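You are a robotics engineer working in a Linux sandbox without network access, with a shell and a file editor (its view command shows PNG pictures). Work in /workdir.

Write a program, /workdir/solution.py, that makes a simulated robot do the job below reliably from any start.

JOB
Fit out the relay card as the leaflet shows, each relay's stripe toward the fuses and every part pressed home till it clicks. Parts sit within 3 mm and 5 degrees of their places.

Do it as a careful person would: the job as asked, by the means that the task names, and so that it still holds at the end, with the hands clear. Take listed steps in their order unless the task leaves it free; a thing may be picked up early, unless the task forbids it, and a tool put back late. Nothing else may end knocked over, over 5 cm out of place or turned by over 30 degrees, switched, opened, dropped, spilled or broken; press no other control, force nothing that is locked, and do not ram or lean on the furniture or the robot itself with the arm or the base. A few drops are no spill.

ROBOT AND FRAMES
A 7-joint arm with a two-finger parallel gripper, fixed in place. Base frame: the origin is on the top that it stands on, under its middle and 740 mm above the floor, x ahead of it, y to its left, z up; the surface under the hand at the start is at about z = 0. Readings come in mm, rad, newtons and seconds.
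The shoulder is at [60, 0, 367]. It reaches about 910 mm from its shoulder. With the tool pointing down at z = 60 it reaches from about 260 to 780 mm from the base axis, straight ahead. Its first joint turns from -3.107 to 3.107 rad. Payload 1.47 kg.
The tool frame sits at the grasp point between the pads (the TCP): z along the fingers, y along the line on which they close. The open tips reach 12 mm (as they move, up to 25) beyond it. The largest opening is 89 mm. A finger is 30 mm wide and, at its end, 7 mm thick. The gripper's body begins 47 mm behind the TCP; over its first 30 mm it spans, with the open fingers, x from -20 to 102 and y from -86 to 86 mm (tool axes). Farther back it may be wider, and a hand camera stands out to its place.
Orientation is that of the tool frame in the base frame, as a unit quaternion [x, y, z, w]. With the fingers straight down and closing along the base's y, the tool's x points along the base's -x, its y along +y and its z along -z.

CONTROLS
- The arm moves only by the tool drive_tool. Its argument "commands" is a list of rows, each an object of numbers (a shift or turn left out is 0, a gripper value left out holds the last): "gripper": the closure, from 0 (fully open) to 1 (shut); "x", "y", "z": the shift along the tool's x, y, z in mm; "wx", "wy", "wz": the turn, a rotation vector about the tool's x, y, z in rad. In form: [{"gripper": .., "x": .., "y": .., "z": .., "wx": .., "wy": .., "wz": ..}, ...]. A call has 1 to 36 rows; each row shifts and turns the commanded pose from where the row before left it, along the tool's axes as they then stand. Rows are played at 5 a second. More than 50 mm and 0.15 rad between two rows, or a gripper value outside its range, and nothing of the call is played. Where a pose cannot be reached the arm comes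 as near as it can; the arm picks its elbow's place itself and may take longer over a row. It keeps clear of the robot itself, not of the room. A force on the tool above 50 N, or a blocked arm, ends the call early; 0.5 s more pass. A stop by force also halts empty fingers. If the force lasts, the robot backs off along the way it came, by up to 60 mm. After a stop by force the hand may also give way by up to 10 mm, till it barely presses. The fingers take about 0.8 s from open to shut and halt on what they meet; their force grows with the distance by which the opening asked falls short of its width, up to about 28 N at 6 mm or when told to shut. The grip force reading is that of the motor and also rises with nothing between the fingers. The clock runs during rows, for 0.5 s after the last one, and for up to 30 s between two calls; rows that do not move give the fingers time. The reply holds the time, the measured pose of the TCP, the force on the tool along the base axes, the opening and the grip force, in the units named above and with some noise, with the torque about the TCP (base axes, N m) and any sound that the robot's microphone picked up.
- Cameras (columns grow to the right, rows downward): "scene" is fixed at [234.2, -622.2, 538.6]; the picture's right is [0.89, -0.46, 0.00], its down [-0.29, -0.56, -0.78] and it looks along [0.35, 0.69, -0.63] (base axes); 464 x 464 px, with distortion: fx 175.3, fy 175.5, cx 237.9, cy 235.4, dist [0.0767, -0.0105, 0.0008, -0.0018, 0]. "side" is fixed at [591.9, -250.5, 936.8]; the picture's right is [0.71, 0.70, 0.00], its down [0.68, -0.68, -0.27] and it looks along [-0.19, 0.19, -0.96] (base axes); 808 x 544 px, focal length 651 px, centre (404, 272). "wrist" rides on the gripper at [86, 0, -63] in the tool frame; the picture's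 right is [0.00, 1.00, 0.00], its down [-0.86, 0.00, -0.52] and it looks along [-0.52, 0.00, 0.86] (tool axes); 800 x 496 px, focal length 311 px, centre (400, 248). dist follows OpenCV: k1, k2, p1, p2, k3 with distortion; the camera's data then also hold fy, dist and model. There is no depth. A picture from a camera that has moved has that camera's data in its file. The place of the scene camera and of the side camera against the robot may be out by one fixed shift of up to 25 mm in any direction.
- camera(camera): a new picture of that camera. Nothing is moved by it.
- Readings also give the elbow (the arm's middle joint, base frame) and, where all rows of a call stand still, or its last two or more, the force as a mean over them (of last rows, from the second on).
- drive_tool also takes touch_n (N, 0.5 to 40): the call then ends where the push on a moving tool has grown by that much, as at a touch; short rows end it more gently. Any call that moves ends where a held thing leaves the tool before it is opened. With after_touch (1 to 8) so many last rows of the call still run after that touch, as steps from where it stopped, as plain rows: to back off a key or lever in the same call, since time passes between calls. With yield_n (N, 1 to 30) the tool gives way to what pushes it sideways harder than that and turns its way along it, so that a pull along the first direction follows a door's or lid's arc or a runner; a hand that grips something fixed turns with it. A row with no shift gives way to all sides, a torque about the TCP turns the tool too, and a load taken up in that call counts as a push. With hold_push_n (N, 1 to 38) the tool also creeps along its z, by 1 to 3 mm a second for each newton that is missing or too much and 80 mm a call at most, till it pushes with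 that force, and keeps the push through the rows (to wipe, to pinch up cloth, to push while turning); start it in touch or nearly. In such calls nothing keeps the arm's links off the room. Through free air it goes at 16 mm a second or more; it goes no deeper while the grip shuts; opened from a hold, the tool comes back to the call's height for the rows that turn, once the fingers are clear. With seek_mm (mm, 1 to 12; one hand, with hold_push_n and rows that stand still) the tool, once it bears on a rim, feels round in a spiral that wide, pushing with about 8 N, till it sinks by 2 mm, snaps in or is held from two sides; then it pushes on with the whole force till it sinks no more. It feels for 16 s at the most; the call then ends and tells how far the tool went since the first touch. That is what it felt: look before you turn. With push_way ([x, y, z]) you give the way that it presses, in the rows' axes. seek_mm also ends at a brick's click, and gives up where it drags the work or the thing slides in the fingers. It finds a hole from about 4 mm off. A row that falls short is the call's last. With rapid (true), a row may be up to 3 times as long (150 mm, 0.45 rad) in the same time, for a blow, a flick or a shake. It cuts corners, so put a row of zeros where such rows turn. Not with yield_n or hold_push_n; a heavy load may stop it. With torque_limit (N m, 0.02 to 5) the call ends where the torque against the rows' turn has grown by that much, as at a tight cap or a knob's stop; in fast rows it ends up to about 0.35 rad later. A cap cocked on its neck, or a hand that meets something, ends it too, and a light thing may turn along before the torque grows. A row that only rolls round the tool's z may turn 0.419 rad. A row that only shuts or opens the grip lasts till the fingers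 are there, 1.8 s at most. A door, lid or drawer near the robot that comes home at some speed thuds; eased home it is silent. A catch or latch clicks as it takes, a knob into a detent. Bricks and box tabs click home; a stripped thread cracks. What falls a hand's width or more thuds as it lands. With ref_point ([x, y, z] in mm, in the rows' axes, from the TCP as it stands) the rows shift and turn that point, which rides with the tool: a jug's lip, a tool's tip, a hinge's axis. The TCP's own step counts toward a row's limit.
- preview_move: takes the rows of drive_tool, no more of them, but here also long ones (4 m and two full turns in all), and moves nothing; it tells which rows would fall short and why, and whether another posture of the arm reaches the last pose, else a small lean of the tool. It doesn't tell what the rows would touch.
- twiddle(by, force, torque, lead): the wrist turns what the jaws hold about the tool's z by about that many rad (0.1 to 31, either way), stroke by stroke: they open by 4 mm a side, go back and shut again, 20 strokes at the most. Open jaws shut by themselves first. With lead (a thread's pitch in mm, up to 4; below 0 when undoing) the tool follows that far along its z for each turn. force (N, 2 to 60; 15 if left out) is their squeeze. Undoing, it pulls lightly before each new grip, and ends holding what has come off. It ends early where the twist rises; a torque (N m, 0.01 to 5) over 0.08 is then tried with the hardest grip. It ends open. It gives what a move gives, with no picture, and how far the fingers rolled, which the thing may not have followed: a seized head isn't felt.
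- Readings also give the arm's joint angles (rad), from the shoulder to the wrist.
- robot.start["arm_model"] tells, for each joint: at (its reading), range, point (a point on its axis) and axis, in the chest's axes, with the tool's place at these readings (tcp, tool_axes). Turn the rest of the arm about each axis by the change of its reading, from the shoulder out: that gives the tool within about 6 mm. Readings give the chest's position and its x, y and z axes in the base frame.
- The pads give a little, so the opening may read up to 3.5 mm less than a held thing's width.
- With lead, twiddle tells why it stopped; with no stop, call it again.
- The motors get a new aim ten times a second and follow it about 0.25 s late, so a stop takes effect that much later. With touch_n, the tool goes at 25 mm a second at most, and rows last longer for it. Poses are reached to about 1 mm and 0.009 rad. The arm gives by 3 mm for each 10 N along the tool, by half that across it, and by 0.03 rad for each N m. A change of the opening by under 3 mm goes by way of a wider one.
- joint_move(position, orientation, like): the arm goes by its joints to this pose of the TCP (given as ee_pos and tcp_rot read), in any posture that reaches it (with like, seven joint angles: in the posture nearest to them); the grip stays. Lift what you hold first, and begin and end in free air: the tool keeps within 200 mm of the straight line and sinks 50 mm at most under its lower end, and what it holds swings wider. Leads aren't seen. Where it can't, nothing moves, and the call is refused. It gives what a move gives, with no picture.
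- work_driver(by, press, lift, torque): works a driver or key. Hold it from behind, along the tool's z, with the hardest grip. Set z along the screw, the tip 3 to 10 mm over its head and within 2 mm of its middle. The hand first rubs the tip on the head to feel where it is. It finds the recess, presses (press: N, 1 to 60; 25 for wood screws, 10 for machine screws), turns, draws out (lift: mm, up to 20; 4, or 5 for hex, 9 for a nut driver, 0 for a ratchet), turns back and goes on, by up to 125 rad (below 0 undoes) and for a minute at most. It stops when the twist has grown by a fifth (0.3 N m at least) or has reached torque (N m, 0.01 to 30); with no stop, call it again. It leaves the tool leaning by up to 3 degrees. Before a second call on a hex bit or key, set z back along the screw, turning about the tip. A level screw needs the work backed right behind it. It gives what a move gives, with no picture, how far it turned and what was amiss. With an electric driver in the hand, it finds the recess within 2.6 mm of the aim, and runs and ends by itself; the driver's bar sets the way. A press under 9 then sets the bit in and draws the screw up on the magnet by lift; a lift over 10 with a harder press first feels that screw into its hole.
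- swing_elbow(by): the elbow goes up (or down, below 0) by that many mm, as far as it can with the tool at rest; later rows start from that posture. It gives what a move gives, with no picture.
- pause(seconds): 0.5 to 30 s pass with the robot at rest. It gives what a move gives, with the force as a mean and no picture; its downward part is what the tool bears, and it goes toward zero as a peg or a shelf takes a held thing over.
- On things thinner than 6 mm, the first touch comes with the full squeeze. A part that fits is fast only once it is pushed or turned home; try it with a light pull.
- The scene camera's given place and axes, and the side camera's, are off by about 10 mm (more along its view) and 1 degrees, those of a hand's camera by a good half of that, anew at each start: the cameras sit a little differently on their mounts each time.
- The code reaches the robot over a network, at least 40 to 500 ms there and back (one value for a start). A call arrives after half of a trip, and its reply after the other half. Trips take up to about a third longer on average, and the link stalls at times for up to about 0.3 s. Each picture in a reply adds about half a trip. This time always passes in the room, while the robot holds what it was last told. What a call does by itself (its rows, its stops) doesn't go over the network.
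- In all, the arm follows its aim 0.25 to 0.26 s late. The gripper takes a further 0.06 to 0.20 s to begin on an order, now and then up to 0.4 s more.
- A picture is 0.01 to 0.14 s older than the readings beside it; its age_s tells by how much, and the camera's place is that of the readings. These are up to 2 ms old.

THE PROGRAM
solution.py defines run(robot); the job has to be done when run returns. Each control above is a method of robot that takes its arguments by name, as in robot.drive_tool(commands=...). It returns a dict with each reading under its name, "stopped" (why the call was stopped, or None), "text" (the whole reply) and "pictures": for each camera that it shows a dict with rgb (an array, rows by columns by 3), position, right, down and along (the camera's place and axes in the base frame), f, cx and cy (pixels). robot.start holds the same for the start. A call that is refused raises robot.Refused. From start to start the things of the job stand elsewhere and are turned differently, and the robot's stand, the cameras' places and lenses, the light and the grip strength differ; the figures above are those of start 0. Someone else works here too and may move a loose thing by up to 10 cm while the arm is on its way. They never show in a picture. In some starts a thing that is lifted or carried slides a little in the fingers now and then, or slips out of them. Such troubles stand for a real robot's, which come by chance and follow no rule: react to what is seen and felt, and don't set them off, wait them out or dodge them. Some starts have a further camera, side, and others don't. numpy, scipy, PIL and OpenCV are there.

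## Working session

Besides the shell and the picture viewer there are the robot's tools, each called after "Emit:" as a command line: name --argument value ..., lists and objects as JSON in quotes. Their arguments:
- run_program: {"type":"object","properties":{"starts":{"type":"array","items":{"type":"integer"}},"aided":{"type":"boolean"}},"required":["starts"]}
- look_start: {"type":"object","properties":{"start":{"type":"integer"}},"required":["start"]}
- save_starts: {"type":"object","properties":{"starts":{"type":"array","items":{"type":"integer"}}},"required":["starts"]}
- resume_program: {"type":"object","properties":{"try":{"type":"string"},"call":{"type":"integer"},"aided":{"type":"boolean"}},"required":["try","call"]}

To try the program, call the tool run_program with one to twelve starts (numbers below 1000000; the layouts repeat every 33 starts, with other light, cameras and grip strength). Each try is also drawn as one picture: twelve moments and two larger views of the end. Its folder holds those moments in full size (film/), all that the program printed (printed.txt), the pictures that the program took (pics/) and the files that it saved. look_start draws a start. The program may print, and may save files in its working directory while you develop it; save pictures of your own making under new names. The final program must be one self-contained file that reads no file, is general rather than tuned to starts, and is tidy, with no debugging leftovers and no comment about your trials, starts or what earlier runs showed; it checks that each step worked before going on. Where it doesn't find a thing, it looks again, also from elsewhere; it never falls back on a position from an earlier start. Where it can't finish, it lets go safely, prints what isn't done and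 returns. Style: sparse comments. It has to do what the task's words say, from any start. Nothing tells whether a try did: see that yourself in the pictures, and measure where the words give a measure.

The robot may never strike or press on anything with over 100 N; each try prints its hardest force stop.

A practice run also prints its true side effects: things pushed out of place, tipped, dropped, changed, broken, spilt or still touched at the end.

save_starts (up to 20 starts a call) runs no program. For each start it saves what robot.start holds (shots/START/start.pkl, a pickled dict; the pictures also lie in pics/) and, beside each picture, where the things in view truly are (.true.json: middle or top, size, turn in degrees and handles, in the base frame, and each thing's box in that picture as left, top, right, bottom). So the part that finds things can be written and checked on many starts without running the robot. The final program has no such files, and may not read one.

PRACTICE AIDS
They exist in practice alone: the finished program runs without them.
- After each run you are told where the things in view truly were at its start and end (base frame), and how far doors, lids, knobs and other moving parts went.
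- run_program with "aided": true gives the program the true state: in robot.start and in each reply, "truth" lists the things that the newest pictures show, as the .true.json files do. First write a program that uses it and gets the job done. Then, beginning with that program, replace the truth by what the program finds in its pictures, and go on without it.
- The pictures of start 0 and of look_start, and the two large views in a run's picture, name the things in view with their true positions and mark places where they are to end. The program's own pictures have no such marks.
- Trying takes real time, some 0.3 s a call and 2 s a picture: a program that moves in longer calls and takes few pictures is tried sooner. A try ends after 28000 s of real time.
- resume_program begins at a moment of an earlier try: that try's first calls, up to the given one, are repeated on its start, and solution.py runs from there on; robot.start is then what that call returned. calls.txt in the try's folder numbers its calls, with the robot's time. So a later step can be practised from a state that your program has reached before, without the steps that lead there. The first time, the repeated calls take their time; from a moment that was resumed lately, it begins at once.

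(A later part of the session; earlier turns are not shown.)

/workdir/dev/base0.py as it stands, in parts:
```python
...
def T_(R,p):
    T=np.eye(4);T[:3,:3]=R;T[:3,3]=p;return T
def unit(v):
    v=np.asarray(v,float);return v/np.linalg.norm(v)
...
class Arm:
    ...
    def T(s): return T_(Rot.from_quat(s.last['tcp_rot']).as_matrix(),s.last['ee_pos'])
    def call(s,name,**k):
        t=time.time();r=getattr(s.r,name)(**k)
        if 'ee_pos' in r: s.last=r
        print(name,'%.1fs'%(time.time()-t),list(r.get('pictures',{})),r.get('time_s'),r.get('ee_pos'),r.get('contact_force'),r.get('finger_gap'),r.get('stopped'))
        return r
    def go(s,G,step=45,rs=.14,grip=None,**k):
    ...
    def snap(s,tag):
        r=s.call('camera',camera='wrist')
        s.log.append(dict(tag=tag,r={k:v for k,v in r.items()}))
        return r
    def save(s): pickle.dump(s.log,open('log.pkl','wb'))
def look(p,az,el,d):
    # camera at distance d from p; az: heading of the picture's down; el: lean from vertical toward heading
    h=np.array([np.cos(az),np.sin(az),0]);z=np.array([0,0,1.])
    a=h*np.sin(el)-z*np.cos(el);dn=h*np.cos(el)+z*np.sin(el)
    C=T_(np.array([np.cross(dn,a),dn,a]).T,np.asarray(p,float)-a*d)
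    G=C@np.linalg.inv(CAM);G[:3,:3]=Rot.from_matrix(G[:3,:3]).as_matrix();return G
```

Emit:
run_program --starts '[0]' --aided true

```text
start 0: the program ran to its end; ended at 37 s after 40 calls; force stops 0; side effects: none; picture: runs/004_start0/film.png
truly, at the start (base frame, mm): orange relay middle [484.0, 74.0, 27.0], turned -175.0 degrees; blue relay middle [439.0, 111.0, 27.0], turned 144.0 degrees; white relay middle [270.0, 50.0, 27.0], turned -31.0 degrees; red fuse middle [573.0, -3.0, 14.0], turned -162.0 degrees; yellow fuse middle [652.0, -62.0, 14.0], turned -25.0 degrees; green fuse middle [555.0, -291.0, 14.0], turned 10.0 degrees; short terminal block middle [680.0, -220.0, 22.0], turned -175.0 degrees; long terminal block middle [515.0, -239.0, 22.0], turned -173.0 degrees; relay card middle [428.0, -39.0, 25.0], turned -45.0 degrees; relay kit board middle [453.0, -14.0, 12.0], turned -45.0 degrees
truly, at the end (base frame, mm): orange relay middle [484.0, 74.0, 27.0], turned -175.0 degrees; blue relay middle [439.0, 111.0, 27.0], turned 144.0 degrees; white relay middle [270.0, 50.0, 27.0], turned -31.0 degrees; red fuse middle [573.0, -3.0, 14.0], turned -162.0 degrees; yellow fuse middle [652.0, -62.0, 14.0], turned -25.0 degrees; green fuse middle [555.0, -291.0, 14.0], turned 10.0 degrees; short terminal block middle [680.0, -220.0, 22.0], turned -175.0 degrees; long terminal block middle [515.0, -239.0, 22.0], turned -173.0 degrees; relay card middle [428.0, -39.0, 25.0], turned -45.0 degrees; relay kit board middle [453.0, -14.0, 12.0], turned -45.0 degrees; relay card leaflet middle [640.0, 173.0, 133.0], turned -45.0 degrees
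 31.3 [395.6, -39.8, 186.6] [-0.5, 0.2, -0.3] 26.9 None
camera 1.7s ['wrist'] None None None None None
drive_tool 0.7s [] 32.5 [395.6, -39.8, 186.6] [-0.1, -0.4, 0.2] 17.8 None
camera 1.4s ['wrist'] None None None None None
drive_tool 0.8s [] 33.6 [395.6, -39.8, 186.5] [0.4, 0.4, -0.4] 8.3 None
camera 1.5s ['wrist'] None None None None None
drive_tool 0.8s [] 34.9 [395.6, -39.8, 186.5] [0.2, -0.8, 0.1] 0.0 None
camera 1.5s ['wrist'] None None None None None
drive_tool 1.1s [] 36.6 [395.6, -39.8, 186.3] [0.4, 0.4, 0.3] 88.8 None
camera 1.8s ['wrist'] None None None None None
preview_move 0.7s [] None None None None None
{'stopped': None, 'text': 'would fall short: row 1 (row 1: the arm is stretched; short by 121.0 mm and 0.0 rad; no clear posture reaches the last pose from here)', 'would fall short': 'row 1 (row 1: the arm is stretched; short by 121.0 mm and 0.0 rad; no clear posture reaches the last pose from here)', 'truth': [{'name': 'orange relay', 'centre': [484.0, 74.0, 27.0], 'size': [28.0, 28.0, 36.0], 'yaw': -175.0, 'tilt': 0, 'foot_top_z': [9.0, 45.0]}, {'name': 'blue relay', 'centre': [439.0, 111.0, 27.0], 'size': [28.0, 28.0, 36.0], 'yaw': 144.0, 'tilt': 0, 'foot_top_z': [9.0, 45.0]}, {'name': 'white relay', 'centre': [270.0, 50.0, 27.0], 'size': [28.0, 28.0, 36.0], 'yaw': -31.0, 'tilt': 0, 'foot_top_z': [9.0, 45.0]}, {'name': 'red fuse', 'centre': [573.0, -3.0, 14.0], 'size': [9.0, 29.0, 33.0], 'yaw': -162.0, 'tilt': 90, 'foot_top_z': [9.0, 18.0]}, {'name': 'yellow fuse', 'centre': [652.0, -62.0, 14.0], 'size': [9.0, 29.0, 33.0], 'yaw': -25.0, 'tilt': 90, 'foot_top_z': [9.0, 18.0]}, {'name': 'green fuse', 'centre': [555.0, -291.0, 14.0], 'size': [9.0, 29.0, 33.0], 'yaw': 10.0, 'tilt': 90, 'foot_top_z': [9.0, 18.0]}, {'name': 'short terminal block', 'centre':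 [680.0, -220.0, 22.0], 'size': [15.0, 24.0, 26.0], 'yaw': -175.0, 'tilt': 0, 'foot_top_z': [9.0, 35.0]}, {'name': 'long terminal block', 'centre': [515.0, -239.0, 22.0], 'size': [15.0, 34.0, 26.0], 'yaw': -173.0, 'tilt': 0, 'foot_top_z': [9.0, 35.0]}, {'name': 'relay card', 'centre': [428.0, -39.0, 25.0], 'size': [226.0, 136.0, 32.0], 'yaw': -45.0, 'tilt': 0, 'foot_top_z': [9.0, 41.0]}, {'name': 'relay kit board', 'centre': [453.0, -14.0, 12.0], 'size': [640.0, 280.0, 23.0], 'yaw': -45.0, 'tilt': 0, 'foot_top_z': [0.0, 23.0]}, {'name': 'relay card leaflet', 'centre': [640.0, 173.0, 133.0], 'size': [420.0, 193.0, 265.0], 'yaw': -45.0, 'tilt': 0, 'foot_top_z': [0.0, 265.0]}], 'pictures': {}}
```

```bash
cd /workdir/runs/004_start0; ls . pics; cut -c1-260 printed.txt | head -70; head -5 calls.txt | cut -c1-200
```

```text
.:
calls.txt
film
film.png
log.pkl
pics
printed.txt
solution.py

pics:
000_scene.json
000_scene.png
000_side.json
000_side.png
000_wrist.json
000_wrist.png
002_wrist.json
002_wrist.png
004_wrist.json
004_wrist.png
007_wrist.json
007_wrist.png
009_wrist.json
009_wrist.png
011_wrist.json
011_wrist.png
014_wrist.json
014_wrist.png
016_wrist.json
016_wrist.png
018_wrist.json
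018_wrist.png
021_wrist.json
021_wrist.png
023_wrist.json
023_wrist.png
027_wrist.json
027_wrist.png
029_wrist.json
029_wrist.png
031_wrist.json
031_wrist.png
033_wrist.json
033_wrist.png
036_wrist.json
036_wrist.png
038_wrist.json
038_wrist.png
040_wrist.json
040_wrist.png
042_wrist.json
042_wrist.png
045_wrist.json
045_wrist.png
dict_keys(['stopped', 'text', 'time_s', 'ee_pos', 'tcp_rot', 'contact_force', 'wrist_torque', 'finger_gap', 'grasp_force', 'joint angles', 'elbow', 'chest position', 'chest axes', 'truth', 'pictures', 'arm_model'])
dict_keys(['orange relay', 'blue relay', 'white relay', 'red fuse', 'yellow fuse', 'green fuse', 'short terminal block', 'long terminal block', 'relay card', 'relay kit board'])
drive_tool 1.2s [] 1.4 [405.5, -38.3, 239.1] [-0.1, 0.3, -0.7] 88.7 None
   err [1.85 0.7  1.05] [-0.01  0.14  0.11] [-0.56 -0.1   0.45  2.38  0.02  1.1   3.02]
time_s: 1.4
ee_pos: [405.5, -38.3, 239.1]
tcp_rot: [0.001, 0.992, 0.0, -0.123]
contact_force: [-0.1, 0.3, -0.7]
wrist_torque: [0.03, 0.0, 0.0]
finger_gap: 88.7
grasp_force: 0.1
joint angles: [-0.555, -0.105, 0.454, 2.382, 0.021, 1.1, 3.021]
elbow: [85.0, 11.4, 661.5]
joints allow a turn about the tool's z of: [0.0, -6.109]
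chest position: [-0.2, -0.0, 367.0]
chest axes: [[1.0, 0.0, -0.0001], [0.0, 1.0, 0.0], [0.0001, 0.0, 1.0]]
camera 1.6s ['wrist'] None None None None None
drive_tool 1.7s [] 3.6 [446.3, -39.8, 117.0] [0.3, 0.1, 0.4] 88.7 None
   err [ 0.05 -0.8  -1.56] [-0.13  0.25  0.1 ] [ 0.04  0.3  -0.14  2.32  0.03  0.77  3.03]
camera 1.7s ['wrist'] None None None None None
drive_tool 1.5s [] 5.5 [450.8, -60.1, 111.5] [-0.7, 0.1, -0.2] 88.7 None
   err [-1.3   1.19 -0.12] [-0.12 -0.69 -0.23] [ 0.72  0.7  -1.03  2.15  0.84  1.18  3.06]
camera 1.9s ['wrist'] None None None None None
drive_tool 2.3s [] 8.8 [445.9, -19.6, 112.6] [-1.2, 0.2, 0.8] 88.7 None
   err [-0.66  1.07  0.49] [-0.42  0.03 -0.21] [ 1.01  0.54 -0.94  2.31  0.3   0.8   2.19]
camera 1.5s ['wrist'] None None None None None
drive_tool 1.1s [] 10.1 [424.9, -44.2, 116.3] [-0.5, 0.1, -0.5] 88.7 None
   err [-0.69 -1.49  0.93] [ 0.01 -0.15 -0.2 ] [ 0.82  0.21 -0.88  2.63  0.55  0.4   1.8 ]
camera 1.7s ['wrist'] None None None None None
drive_tool 3.1s [] 13.9 [427.0, -37.7, 125.5] [0.1, 0.0, 0.1] 88.7 None
   err [-1.93 -1.04  0.64] [ -0.16  -0.95 -36.4 ] [ 1.43  1.28 -1.53  2.49  1.45  1.34  3.06]
camera 2.4s ['wrist'] None None None None None
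drive_tool 0.9s [] 14.9 [426.1, -37.9, 125.0] [0.1, 0.4, 0.3] 88.7 None
   err [ 5.18 -2.12  1.84] [  5.19  -4.84 -78.31] [ 1.43  1.53 -1.58  2.5   1.56  1.57  3.06]
camera 1.5s ['wrist'] None None None None None
drive_tool 0.8s [] 16.1 [413.4, -22.0, 123.6] [-0.1, -0.3, -0.1] 88.7 None
   err [ 1.13  1.71 -0.  ] [ 0.03 -0.02  0.07] [ 1.69  1.62 -1.54  2.63  1.65  1.44  2.99]
camera 1.8s ['wrist'] None None None None None
drive_tool 3.0s [] 20.5 [428.1, -52.9, 144.7] [0.3, -0.3, -0.8] 88.7 None
   err [ 1.18  0.31 -0.88] [-0.11 -0.35 -0.11] [ 1.42  1.59 -1.64  2.48  1.51  1.59  0.48]
camera 1.8s ['wrist'] None None None None None
taken
drive_tool 1.5s [] 22.7 [454.3, 45.0, 271.9] [-0.1, 0.2, 0.4] 88.7 None
   err [1.99 0.44 0.66] [-0.11  0.17  0.13] [ 1.58  1.42 -2.    2.57  1.57  1.77  1.38]
camera 1.5s ['wrist'] None None None None None
drive_tool 1.3s [] 24.9 [395.9, -39.9, 186.1] [0.0, 0.0, 0.8] 88.7 None
   err [-4.69 -0.9   1.34] [-0.11 -0.13 -0.12] [ 1.47  1.59 -1.79  2.53  1.36  1.74  2.06]
drive_tool 1.1s [] 26.1 [395.8, -39.8, 185.9] [-0.2, -0.5, -0.2] 70.7 None
camera 1.8s ['wrist'] None None None None None
drive_tool 1.0s [] 27.4 [395.8, -39.8, 185.8] [0.0, 0.3, 0.2] 52.6 None
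camera 1.5s ['wrist'] None None None None None
drive_tool 0.7s [] 28.6 [395.6, -39.8, 186.7] [0.3, -0.1, -0.4] 44.9 None
camera 1.5s ['wrist'] None None None None None
drive_tool 0.9s [] 30.1 [395.6, -39.8, 186.6] [0.5, 0.1, 0.6] 36.0 None
camera 1.9s ['wrist'] None None None None None
drive_tool 0.8s [] 31.3 [395.6, -39.8, 186.6] [-0.5, 0.2, -0.3] 26.9 None
camera 1.7s ['wrist'] None None None None None
drive_tool 0.7s [] 32.5 [395.6, -39.8, 186.6] [-0.1, -0.4, 0.2] 17.8 None
camera 1.4s ['wrist'] None None None None None
drive_tool 0.8s [] 33.6 [395.6, -39.8, 186.5] [0.4, 0.4, -0.4] 8.3 None
camera 1.5s ['wrist'] None None None None None
drive_tool 0.8s [] 34.9 [395.6, -39.8, 186.5] [0.2, -0.8, 0.1] 0.0 None
camera 1.5s ['wrist'] None None None None None
drive_tool 1.1s [] 36.6 [395.6, -39.8, 186.3] [0.4, 0.4, 0.3] 88.8 None
camera 1.8s ['wrist'] None None None None None
preview_move 0.7s [] None None None None None
{'stopped': None, 'text': 'would fall short: row 1 (row 1: the arm is stretched; short by 121.0 mm and 0.0 rad; no clear posture reaches the last pose from here)', 'would fall short': 'row 1 (row 1: the arm is stretched; short by 121.0 mm and 0.0 rad; no clear
1 1.4 s drive_tool
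2 1.6 s camera
3 3.6 s drive_tool
4 3.7 s camera
5 5.5 s drive_tool
```

View /workdir/runs/004_start0/pics/007_wrist.png

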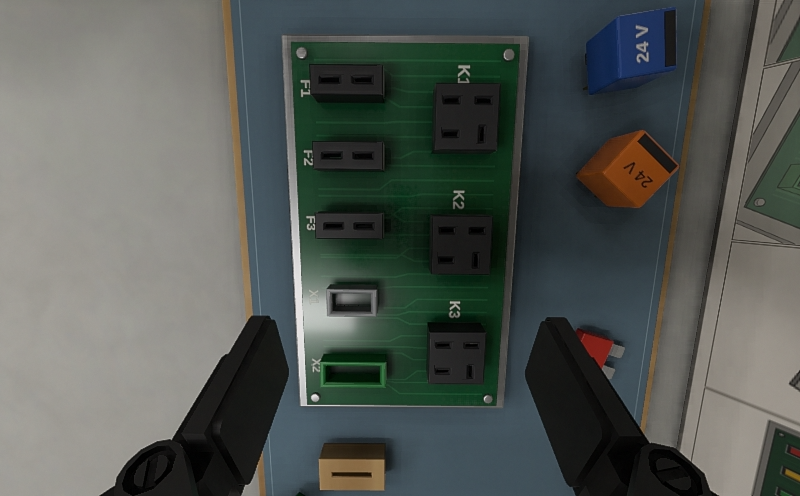

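View /workdir/runs/004_start0/pics/011_wrist.png

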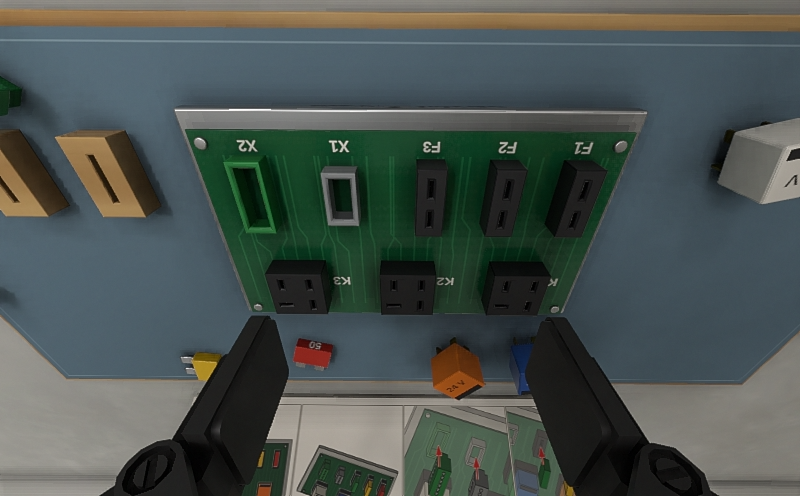

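View /workdir/runs/004_start0/pics/023_wrist.png

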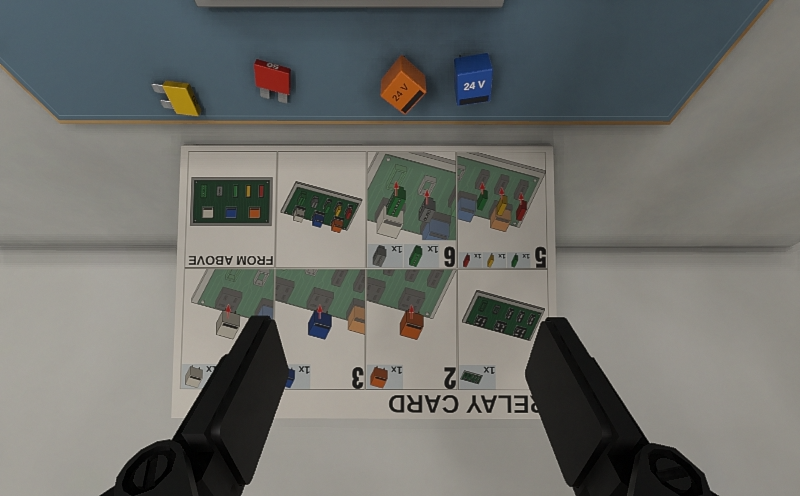

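View /workdir/runs/004_start0/film.png

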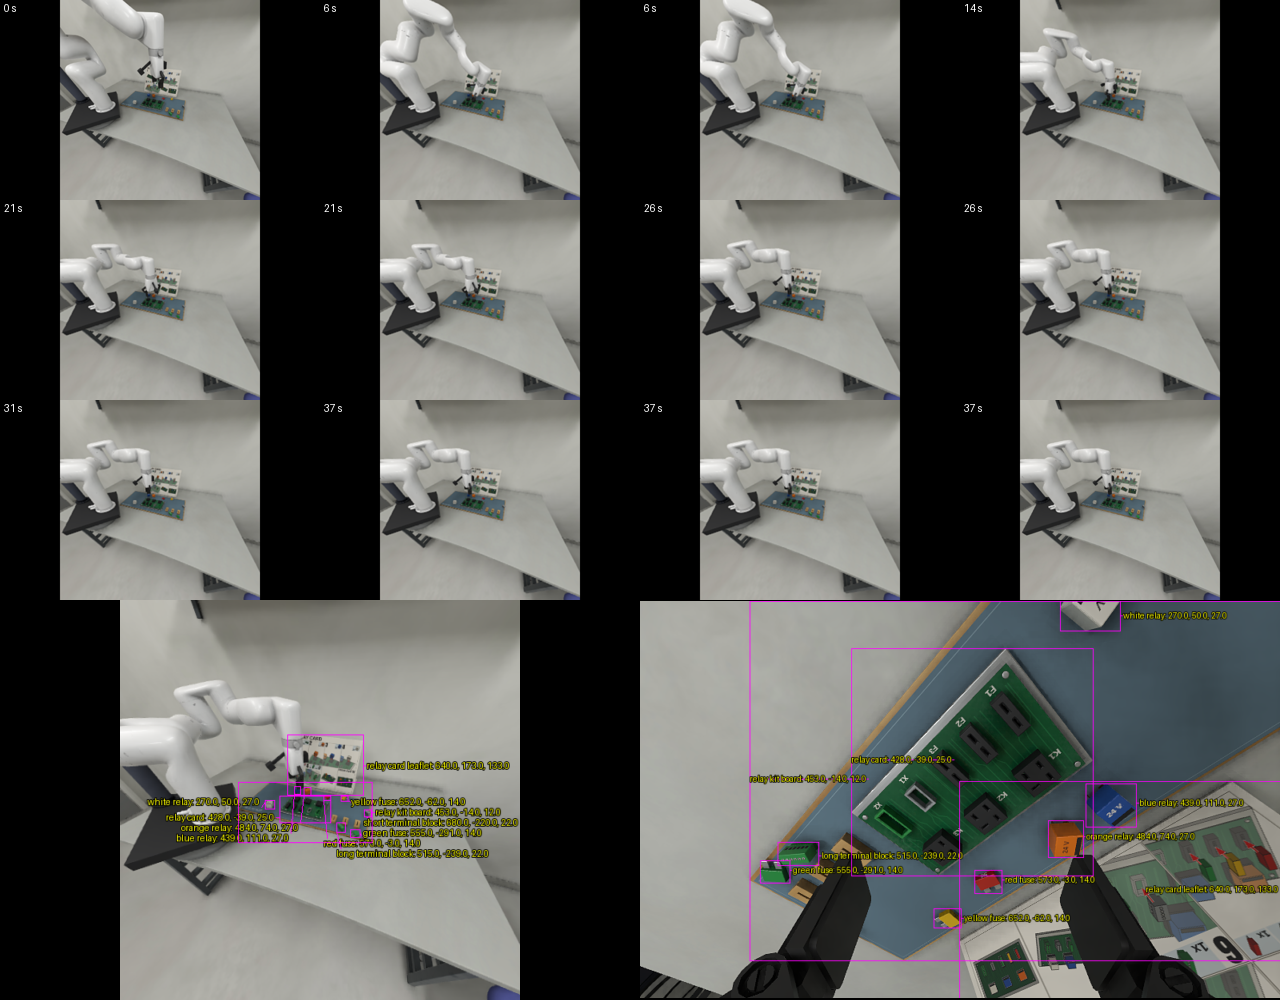

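```bash
cd /workdir; cat > dev/kin0.py <<'E'
class Kin:
    def __init__(s, start):
        m = start['arm_model']
        A = np.array(start['chest axes'], float).T
        o = np.array(start['chest position'], float)
        s.at = np.array(m['at']); s.lo, s.hi = np.array(m['range']).T
        s.pt = np.array(m['point']) @ A.T + o
        s.ax = np.array([unit(a) for a in np.array(m['axis']) @ A.T])
        s.tool = T_(Rot.from_matrix(A @ np.array(m['tool_axes']).T).as_matrix(), A @ np.array(m['tcp']) + o)
        s.K = np.array([np.cross(np.eye(3), a) for a in s.ax])
    def fk(s, q):
        d = q - s.at; n = len(q)
        R = np.tile(np.eye(3), (n, 1, 1)); t = np.zeros((n, 3))
        P = np.empty((n, 8, 3)); A = np.empty((n, 7, 3))
        for j in range(7):
            P[:, j] = R @ s.pt[j] + t; A[:, j] = R @ s.ax[j]
            R = R @ (np.eye(3) + np.sin(d[:, j, None, None]) * s.K[j] + (1 - np.cos(d[:, j, None, None])) * (s.K[j] @ s.K[j]))
            t = P[:, j] - R @ s.pt[j]
        P[:, 7] = R @ s.tool[:3, 3] + t
        return R @ s.tool[:3, :3], P, A
    def ik(s, G, q, iters=40, margin=.15, pull=.15):
        q = q.copy(); lo, hi = s.lo + margin, s.hi - margin
        for it in range(iters):
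            R, P, A = s.fk(q)
            e = np.hstack([(G[:, :3, 3] - P[:, 7]) / 300, Rot.from_matrix(G[:, :3, :3] @ R.transpose(0, 2, 1)).as_rotvec()])
            if it == iters - 1: break
            J = np.concatenate([np.cross(A, P[:, 7:] - P[:, :7]) / 300, A], 2).transpose(0, 2, 1)
            g = np.zeros_like(q)
            if it < iters - 8:
                g[:, 2] = -pull * q[:, 2]
                g += .3 * (np.clip(q, lo + .3, hi - .3) - q)
            dq = g + (J.transpose(0, 2, 1) @ np.linalg.solve(J @ J.transpose(0, 2, 1) + 2e-3 * np.eye(6), (e - (J @ g[..., None])[..., 0])[..., None]))[..., 0]
            q = np.clip(q + dq / np.maximum(1, np.abs(dq).max(1, keepdims=True) / .5), lo, hi)
        return q, np.linalg.norm(e, axis=1) < .004
    def solve(s, G, qnow):
        az = np.arctan2(G[1, 3], G[0, 3] - 60)
        seeds = np.array([[az, .3, 0, 2., a, b, c] for a in (0, -1.5, 1.5) for b in (1., -.5) for c in (-2.2, 0, 2.2)] + [qnow])
        q, ok = s.ik(np.tile(G, (len(seeds), 1, 1)), seeds)
        c = np.abs(q[:, 2]) * 2 + np.abs(q[:, 4]) * .7 + .15 * np.abs(q - qnow).sum(1) + 100 * ~ok
        i = c.argmin()
        return q[i] if ok[i] else None
def jmove(a, kin, G):
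    q = kin.solve(G, np.array(a.last['joint angles']))
    if q is None: print('no ik'); return False
    try:
        a.call('joint_move', position=[float(v) for v in G[:3, 3]], orientation=[float(v) for v in Rot.from_matrix(G[:3, :3]).as_quat()], like=[float(v) for v in q])
    except a.r.Refused as e:
        print('refused', e, q); return False
    E = np.linalg.inv(G) @ a.T
    print('   jerr', E[:3, 3], np.degrees(Rot.from_matrix(E[:3, :3]).as_rotvec()), q, np.array(a.last['joint angles']) - q)
    return True
def up(a, h):
    G = a.T.copy(); G[2, 3] = max(G[2, 3], h); return G
E
sed -i 's/s.log.append(dict(tag=tag,r={k:v for k,v in r.items()}))/s.log.append(dict(tag=tag,r={k:v for k,v in r.items()},last=s.last))/' dev/base0.py
cat dev/base0.py dev/kin0.py > solution.py; cat >> solution.py <<'E'
def run(robot):
    a=Arm(robot);kin=Kin(robot.start)
    tr={t['name']:t for t in robot.start['truth']}
    c=np.array(tr['relay card']['centre'],float); c[2]=35
    def view(tag,p,az,el,d):
        G=look(p,az,el,d)
        if abs(np.angle(np.exp(1j*(az-view.az))))>1.2: a.go(up(a,170))
        view.az=az
        if jmove(a,kin,G):
            a.call('pause',seconds=.5); a.snap(tag)
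    view.az=0
    for az,el,d in ((.785,.3,190),(.785,.6,170),(1.57,.5,170),(2.355,.3,160),(2.355,.7,170),(3.14,.5,170),(-2.355,.3,160),(-1.57,.5,160),(-.785,.2,170),(-.785,.7,170)):
        view('card',c,az,el,d)
    p=np.array([535,-250,20.])
    for az,el,d in ((-.785,.6,150),(-1.57,.3,140),(-2.355,.7,150),(3.14,.3,140),(2.355,.7,150),(1.57,.4,140),(.785,.7,150)):
        view('lt',p,az,el,d)
    p=np.array([680,-220,20.])
    for az,el,d in ((.785,.7,140),(0,.8,140),(-1.2,.7,140)):
        view('st',p,az,el,d)
    view('leaf',[590,100,70],.785,1.05,190)
    view('leaf',[520,180,70],.785,1.05,190)
    view('base',[100,0,80],3.0,.8,380)
    view('base',[50,100,80],-2.6,.8,380)
    a.go(up(a,250));view('x',[400,0,20],0,.5,250)
    for d in (.3,.3,.3,-.3,-.3,-.3,1,1,-1,-1):
        a.call('drive_tool',commands=[dict(x=d)])
    for i in range(3): a.call('pause',seconds=1)
    a.save()
E
```

```text
(no output)
```

Emit:
run_program --starts '[0]' --aided true

```text
start 0: the program ran to its end; ended at 101 s after 89 calls; force stops 0; side effects: none; picture: runs/005_start0/film.png
truly, at the start (base frame, mm): orange relay middle [484.0, 74.0, 27.0], turned -175.0 degrees; blue relay middle [439.0, 111.0, 27.0], turned 144.0 degrees; white relay middle [270.0, 50.0, 27.0], turned -31.0 degrees; red fuse middle [573.0, -3.0, 14.0], turned -162.0 degrees; yellow fuse middle [652.0, -62.0, 14.0], turned -25.0 degrees; green fuse middle [555.0, -291.0, 14.0], turned 10.0 degrees; short terminal block middle [680.0, -220.0, 22.0], turned -175.0 degrees; long terminal block middle [515.0, -239.0, 22.0], turned -173.0 degrees; relay card middle [428.0, -39.0, 25.0], turned -45.0 degrees; relay kit board middle [453.0, -14.0, 12.0], turned -45.0 degrees
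truly, at the end (base frame, mm): orange relay middle [484.0, 74.0, 27.0], turned -175.0 degrees; blue relay middle [439.0, 111.0, 27.0], turned 144.0 degrees; white relay middle [270.0, 50.0, 27.0], turned -31.0 degrees; red fuse middle [573.0, -3.0, 14.0], turned -162.0 degrees; yellow fuse middle [652.0, -62.0, 14.0], turned -25.0 degrees; green fuse middle [555.0, -291.0, 14.0], turned 10.0 degrees; short terminal block middle [680.0, -220.0, 22.0], turned -175.0 degrees; long terminal block middle [515.0, -239.0, 22.0], turned -173.0 degrees; relay card middle [428.0, -39.0, 25.0], turned -45.0 degrees; relay kit board middle [453.0, -14.0, 12.0], turned -45.0 degrees
.   -0.    0.    0.01]
pause 1.3s [] 75.5 [548.3, 58.2, 151.4] [-0.4, -0.2, -0.5] 88.7 None
camera 1.3s ['wrist'] None None None None None
joint_move 1.2s [] 76.9 [477.8, 138.2, 150.6] [0.5, 0.9, -1.0] 88.7 None
   jerr [0.53 0.26 0.26] [ 0.13 -0.17 -0.13] [0.38 0.15 0.   2.51 1.55 0.19 1.23] [-0.03  0.    0.04 -0.    0.02 -0.01 -0.02]
pause 0.9s [] 78.0 [478.0, 138.5, 151.0] [0.3, 0.3, 0.5] 88.7 None
camera 1.3s ['wrist'] None None None None None
drive_tool 0.8s [] 79.0 [477.4, 139.1, 170.3] [-0.4, 0.2, -0.3] 88.7 None
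   err [-0.15  0.85 -0.26] [ 0.  0. -0.] [0.35 0.08 0.03 2.55 1.4  0.19 1.38]
joint_move 1.9s [] 81.5 [271.4, -24.5, 305.6] [0.7, 1.1, -1.0] 88.7 None
   jerr [-0.32  0.07  0.03] [ 0.46  0.1  -0.07] [-0.12 -0.68 -0.    2.66  0.01  1.42  0.02] [ 0.   -0.01 -0.01  0.   -0.    0.   -0.  ]
pause 1.3s [] 82.6 [271.4, -24.5, 305.5] [-0.5, -0.5, -0.1] 88.7 None
camera 2.4s ['wrist'] None None None None None
joint_move 1.9s [] 84.7 [198.3, 190.0, 305.8] [-0.8, 0.5, -0.3] 88.7 None
   jerr [-0.05 -0.67 -0.25] [-0.2  -0.07  0.07] [ 0.86 -0.6   0.    2.61  0.08  1.38  0.29] [-0.02  0.    0.02 -0.    0.01  0.   -0.01]
pause 1.0s [] 85.8 [198.5, 189.6, 305.5] [1.0, -0.1, 0.1] 88.7 None
camera 1.7s ['wrist'] None None None None None
drive_tool 0.8s [] 86.8 [198.5, 189.6, 305.5] [0.7, 0.2, -1.0] 88.7 None
   err [0. 0. 0.] [ 0. -0.  0.] [ 0.83 -0.6   0.02  2.61  0.09  1.38  0.28]
drive_tool 1.3s [] 87.6 [198.5, 189.6, 305.5] [-0.9, 1.1, -0.1] 88.7 None
   err [0. 0. 0.] [ 0. -0.  0.] [ 0.83 -0.6   0.02  2.61  0.09  1.38  0.28]
no ik
drive_tool 0.8s [] 88.4 [198.5, 189.6, 305.5] [0.4, -0.4, 0.9] 88.7 None
drive_tool 0.8s [] 89.2 [198.5, 189.6, 305.5] [0.2, -0.4, 0.2] 88.7 None
drive_tool 0.8s [] 90.2 [199.5, 189.1, 304.7] [0.3, -0.7, -1.1] 88.7 None
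drive_tool 0.7s [] 91.0 [199.5, 189.2, 304.8] [-0.5, 0.7, -0.1] 88.7 None
drive_tool 0.8s [] 91.9 [199.4, 189.0, 305.8] [-0.2, 0.4, 0.1] 88.7 None
drive_tool 1.1s [] 92.7 [198.0, 188.8, 305.8] [-0.7, -0.6, 0.3] 88.7 None
drive_tool 0.5s [] 93.5 [199.7, 189.2, 305.5] [0.7, 0.3, 0.1] 88.7 None
drive_tool 0.7s [] 94.3 [200.2, 190.2, 305.4] [-0.7, -0.2, -0.1] 88.7 None
drive_tool 0.6s [] 95.1 [199.9, 189.3, 305.7] [0.0, -0.8, 0.2] 88.7 None
drive_tool 0.6s [] 95.9 [199.1, 188.5, 305.4] [0.0, -0.6, -0.3] 88.7 None
pause 1.2s [] 97.6 [199.1, 188.5, 305.4] [0.4, 0.5, -0.1] 88.7 None
pause 1.4s [] 99.2 [199.1, 188.5, 305.4] [0.6, -0.6, 1.1] 88.7 None
pause 0.9s [] 100.8 [199.1, 188.5, 305.4] [-0.1, 0.2, 0.3] 88.7 None
```

Emit:
save_starts --starts '[33,34,100,101,777,1234,5000,20001,54321,99999,123456,500000,700001,999999]'

```text
shots/33: start.pkl, pics/000_scene.true.json, pics/000_wrist.true.json, pics/000_side.true.json
shots/34: start.pkl, pics/000_scene.true.json, pics/000_wrist.true.json, pics/000_side.true.json
shots/100: start.pkl, pics/000_scene.true.json, pics/000_wrist.true.json, pics/000_side.true.json
shots/101: start.pkl, pics/000_scene.true.json, pics/000_wrist.true.json, pics/000_side.true.json
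shots/777: start.pkl, pics/000_scene.true.json, pics/000_wrist.true.json, pics/000_side.true.json
shots/1234: start.pkl, pics/000_scene.true.json, pics/000_wrist.true.json, pics/000_side.true.json
shots/5000: start.pkl, pics/000_scene.true.json, pics/000_wrist.true.json, pics/000_side.true.json
shots/20001: start.pkl, pics/000_scene.true.json, pics/000_wrist.true.json, pics/000_side.true.json
shots/54321: start.pkl, pics/000_scene.true.json, pics/000_wrist.true.json, pics/000_side.true.json
shots/99999: start.pkl, pics/000_scene.true.json, pics/000_wrist.true.json, pics/000_side.true.json
shots/123456: start.pkl, pics/000_scene.true.json, pics/000_wrist.true.json, pics/000_side.true.json
shots/500000: start.pkl, pics/000_scene.true.json, pics/000_wrist.true.json, pics/000_side.true.json
shots/700001: start.pkl, pics/000_scene.true.json, pics/000_wrist.true.json, pics/000_side.true.json
shots/999999: start.pkl, pics/000_scene.true.json, pics/000_wrist.true.json, pics/000_side.true.json
```

```bash
cd /workdir; grep -c . runs/005_start0/printed.txt; grep 'refused\|no ik\|jerr' runs/005_start0/printed.txt | cut -c1-200; python3 - <<'E'
import pickle,glob,json,numpy as np,cv2
for d in sorted(glob.glob('shots/*'),key=lambda s:int(s[6:]))[33:]:
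    s=pickle.load(open(d+'/start.pkl','rb'));p=s['pictures']['wrist']
    T={}
    for f in glob.glob(d+'/pics/*.true.json'):
        for t in json.load(open(f))['things']: T[t['name']]=t
    print(d,int(d[6:])%33,list(s['pictures']),p['f'],p['rgb'].shape,p.get('dist'),(p['position']-s['ee_pos']).round(1),s['ee_pos'],T.get('relay card',{}).get('centre'),T['red fuse']['centre'],T['red fuse']['yaw'])
L=pickle.load(open('runs/005_start0/log.pkl','rb'))
print([(i,l['tag']) for i,l in enumerate(L)], L[0]['r'].keys())
im=lambda i:L[i]['r']['pictures']['wrist']['rgb'][...,::-1]
idx=[i for i,l in enumerate(L) if l['tag'] in('lt','st')]
cr=[cv2.resize(im(i)[128:368,260:540],None,fx=2,fy=2,interpolation=cv2.INTER_CUBIC) for i in idx][:9]
while len(cr)<9: cr.append(cr[0]*0)
cv2.imwrite('dev/a.jpg',np.vstack([np.hstack(cr[i*3:i*3+3]) for i in range(3)]))
idx=[i for i,l in enumerate(L) if l['tag'] in('leaf','base')]
cv2.imwrite('dev/b.jpg',np.vstack([np.hstack([im(idx[0])[::-1,::-1],im(idx[1])[::-1,::-1]]),np.hstack([im(idx[2]),im(idx[3])])]),[1,95])
E
```

```text
118
   jerr [-0.14  0.43  0.15] [ 0.07 -0.04 -0.03] [-0.    0.18 -0.    2.43 -0.26  0.72  2.56] [ 0.02  0.   -0.02  0.    0.   -0.   -0.  ]
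   jerr [-0.13 -0.14 -0.4 ] [0.14 0.15 0.05] [-0.12  0.11 -0.    2.66  0.13  0.34  2.11] [-0.02 -0.    0.02 -0.   -0.01  0.    0.01]
   jerr [-0.19 -0.9   0.24] [ 0.01  0.06 -0.21] [-0.09  0.13 -0.    2.62 -0.12  0.39  1.58] [-0.05  0.    0.05 -0.   -0.02 -0.    0.01]
   jerr [0.1  0.17 0.15] [ 0.06 -0.09 -0.04] [-0.14  0.12 -0.    2.72 -0.98  0.17  1.6 ] [ 0.11 -0.   -0.11  0.01  0.04 -0.01 -0.03]
   jerr [ 0.12 -0.09 -0.1 ] [-0.06 -0.24  0.25] [-0.16  0.22 -0.    2.46  0.16  0.6   0.48] [-0.  0.  0. -0. -0.  0.  0.]
   jerr [-0.18 -0.4   0.04] [ 0.   -0.02  0.02] [-0.11  0.12  0.    2.66  0.01  0.33 -0.12] [-0.07 -0.    0.07  0.   -0.02 -0.    0.02]
   jerr [0.84 0.12 0.13] [0.11 0.11 0.06] [-0.13  0.13  0.    2.7   0.88  0.25 -1.76] [-0.03  0.    0.03 -0.   -0.01 -0.    0.01]
   jerr [-0.   -0.01  0.47] [ 0.24 -0.02  0.13] [-0.13  0.17 -0.    2.6   0.12  0.38 -1.81] [-0.01  0.    0.01 -0.   -0.01  0.    0.  ]
   jerr [ 0.14 -0.08 -0.08] [ 0.04 -0.05  0.04] [-0.28  0.34  0.05  2.27  0.22  0.84 -2.76] [-0. -0.  0.  0. -0. -0.  0.]
   jerr [ 0.08 -0.28  0.11] [ 0.04 -0.03  0.22] [-0.1   0.09  0.    2.73 -0.45  0.23 -2.02] [ 0.03  0.   -0.03  0.    0.   -0.    0.  ]
   jerr [ 0.06  1.06 -0.32] [ 0.02 -0.04 -0.16] [-0.6   0.6   0.12  2.   -0.17  0.5  -2.71] [-0.   -0.    0.01 -0.   -0.01  0.    0.  ]
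   jerr [ 0.01 -0.72  0.54] [ 0.01 -0.35 -0.12] [-0.6   0.74  0.01  1.74  0.27  0.82 -2.36] [ 0.   -0.    0.    0.01 -0.   -0.01  0.  ]
   jerr [ 0.13 -0.85  0.31] [-0.01 -0.02  0.02] [-0.4   0.63 -0.04  1.9  -0.19  0.67 -1.06] [ 0. -0. -0.  0. -0. -0.  0.]
   jerr [-0.09 -0.66  0.51] [ 0.02  0.14 -0.09] [-0.47  0.55 -0.01  2.21  0.61  0.2  -1.06] [-0.01 -0.    0.01  0.   -0.02 -0.01  0.01]
   jerr [-0.39  0.07  0.19] [-0.04 -0.13 -0.12] [-0.5   0.69 -0.    1.78  0.06  0.82  0.24] [ 0.01 -0.   -0.01  0.    0.01  0.   -0.01]
   jerr [-0.94  0.22 -0.3 ] [-0.23 -0.08 -0.14] [-0.44  0.59  0.01  2.05 -0.32  0.46  1.43] [-0.01 -0.    0.01 -0.   -0.01  0.01  0.01]
   jerr [-0.28 -0.5  -0.94] [ 0.03 -0.13  0.03] [-0.56  0.59  0.04  2.    0.26  0.52  1.6 ] [ 0.01 -0.   -0.01 -0.    0.02  0.   -0.01]
   jerr [0.79 0.28 0.36] [-0.25 -0.11 -0.16] [-0.37  0.94  0.    1.39  0.21  0.76  1.84] [ 0.01  0.   -0.02 -0.    0.02  0.   -0.02]
   jerr [-0.08  0.6  -0.35] [0.   0.06 0.  ] [-0.35  0.84 -0.01  1.64  0.22  0.43  2.6 ] [ 0.02  0.   -0.03 -0.    0.04  0.01 -0.02]
   jerr [ 0.08 -0.53 -0.34] [-0.06  0.08  0.16] [-0.31  0.92 -0.01  1.44 -0.18  0.69 -2.13] [-0.03 -0.    0.04  0.   -0.05  0.    0.03]
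   jerr [-0.2  -0.02 -0.48] [ 0.03 -0.01  0.27] [ 0.1   0.27 -0.    2.35  1.23  0.33  1.31] [ 0.01 -0.   -0.01  0.   -0.    0.    0.01]
   jerr [0.53 0.26 0.26] [ 0.13 -0.17 -0.13] [0.38 0.15 0.   2.51 1.55 0.19 1.23] [-0.03  0.    0.04 -0.    0.02 -0.01 -0.02]
   jerr [-0.32  0.07  0.03] [ 0.46  0.1  -0.07] [-0.12 -0.68 -0.    2.66  0.01  1.42  0.02] [ 0.   -0.01 -0.01  0.   -0.    0.   -0.  ]
   jerr [-0.05 -0.67 -0.25] [-0.2  -0.07  0.07] [ 0.86 -0.6   0.    2.61  0.08  1.38  0.29] [-0.02  0.    0.02 -0.    0.01  0.   -0.01]
no ik
shots/33 0 ['scene', 'wrist', 'side'] 311.3 (496, 800, 3) None [-86.3   0.9  63.4] [414.5, 163.9, 342.1] [428.0, -39.0, 25.0] [573.0, -3.0, 14.0] -162.0
shots/34 1 ['scene', 'wrist', 'side'] 311.3 (496, 800, 3) None [-86.2   0.7  63.3] [257.0, -326.9, 295.1] [275.0, -130.0, 25.0] [415.0, -226.0, 14.0] 58.0
shots/100 1 ['scene', 'wrist', 'side'] 311.3 (496, 800, 3) None [-86.   -0.6  63.2] [457.8, -130.7, 266.8] [275.0, -130.0, 25.0] [415.0, -226.0, 14.0] 58.0
shots/101 2 ['scene', 'wrist', 'side'] 311.3 (496, 800, 3) None [-86.8   0.   63.3] [330.8, -161.7, 290.8] [463.0, -74.0, 25.0] [594.0, -6.0, 14.0] 59.0
shots/777 18 ['scene', 'wrist', 'side'] 311.3 (496, 800, 3) None [-85.2   0.6  63.2] [429.6, 316.7, 359.6] [357.0, 32.0, 25.0] [549.0, -124.0, 14.0] 74.0
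shots/1234 13 ['scene', 'wrist', 'side'] 311.3 (496, 800, 3) None [-86.9  -0.6  63.1] [121.0, -458.7, 322.6] None [118.0, -367.0, 5.0] -44.0
shots/5000 17 ['scene', 'wrist', 'side'] 311.3 (496, 800, 3) None [-86.8   0.7  63.2] [261.5, 305.1, 358.7] [480.0, 275.0, 25.0] [723.0, 264.0, 19.0] 8.0
shots/20001 3 ['scene', 'wrist', 'side'] 311.3 (496, 800, 3) None [-85.5   0.2  63. ] [280.6, -254.2, 339.9] [225.0, -280.0, 25.0] [93.0, -457.0, 5.0] 128.0
shots/54321 3 ['scene', 'wrist', 'side'] 311.3 (496, 800, 3) None [-85.7  -0.5  63.5] [393.2, -355.6, 270.9] [225.0, -280.0, 25.0] [93.0, -457.0, 5.0] 128.0
shots/99999 9 ['scene', 'wrist', 'side'] 311.3 (496, 800, 3) None [-86.8  -0.4  63.2] [392.0, -245.9, 354.2] [225.0, -430.0, 25.0] [112.0, -706.0, 11.0] 9.0
shots/123456 3 ['scene', 'wrist', 'side'] 311.3 (496, 800, 3) None [-85.3   0.2  62.9] [233.5, -281.2, 299.9] [225.0, -280.0, 25.0] [93.0, -457.0, 5.0] 128.0
shots/500000 17 ['scene', 'wrist', 'side'] 311.3 (496, 800, 3) None [-86.7   0.6  63.3] [486.1, 221.1, 267.7] [480.0, 275.0, 25.0] [723.0, 264.0, 19.0] 8.0
shots/700001 5 ['scene', 'wrist', 'side'] 311.3 (496, 800, 3) None [-86.4  -0.5  63.4] [118.9, 421.4, 319.1] None [669.0, 208.0, 14.0] -146.0
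shots/999999 0 ['scene', 'wrist', 'side'] 311.3 (496, 800, 3) None [-86.1   0.9  63.4] [385.4, -188.1, 293.7] [428.0, -39.0, 25.0] [573.0, -3.0, 14.0] -162.0
[(0, 'card'), (1, 'card'), (2, 'card'), (3, 'card'), (4, 'card'), (5, 'card'), (6, 'card'), (7, 'card'), (8, 'card'), (9, 'card'), (10, 'lt'), (11, 'lt'), (12, 'lt'), (13, 'lt'), (14, 'lt'), (15, 'lt'), (16, 'lt'), (17, 'st'), (18, 'st'), (19, 'st'), (20, 'leaf'), (21, 'leaf'), (22, 'base'), (23, 'base')] dict_keys(['stopped', 'text', 'taken', 'truth', 'pictures'])
```

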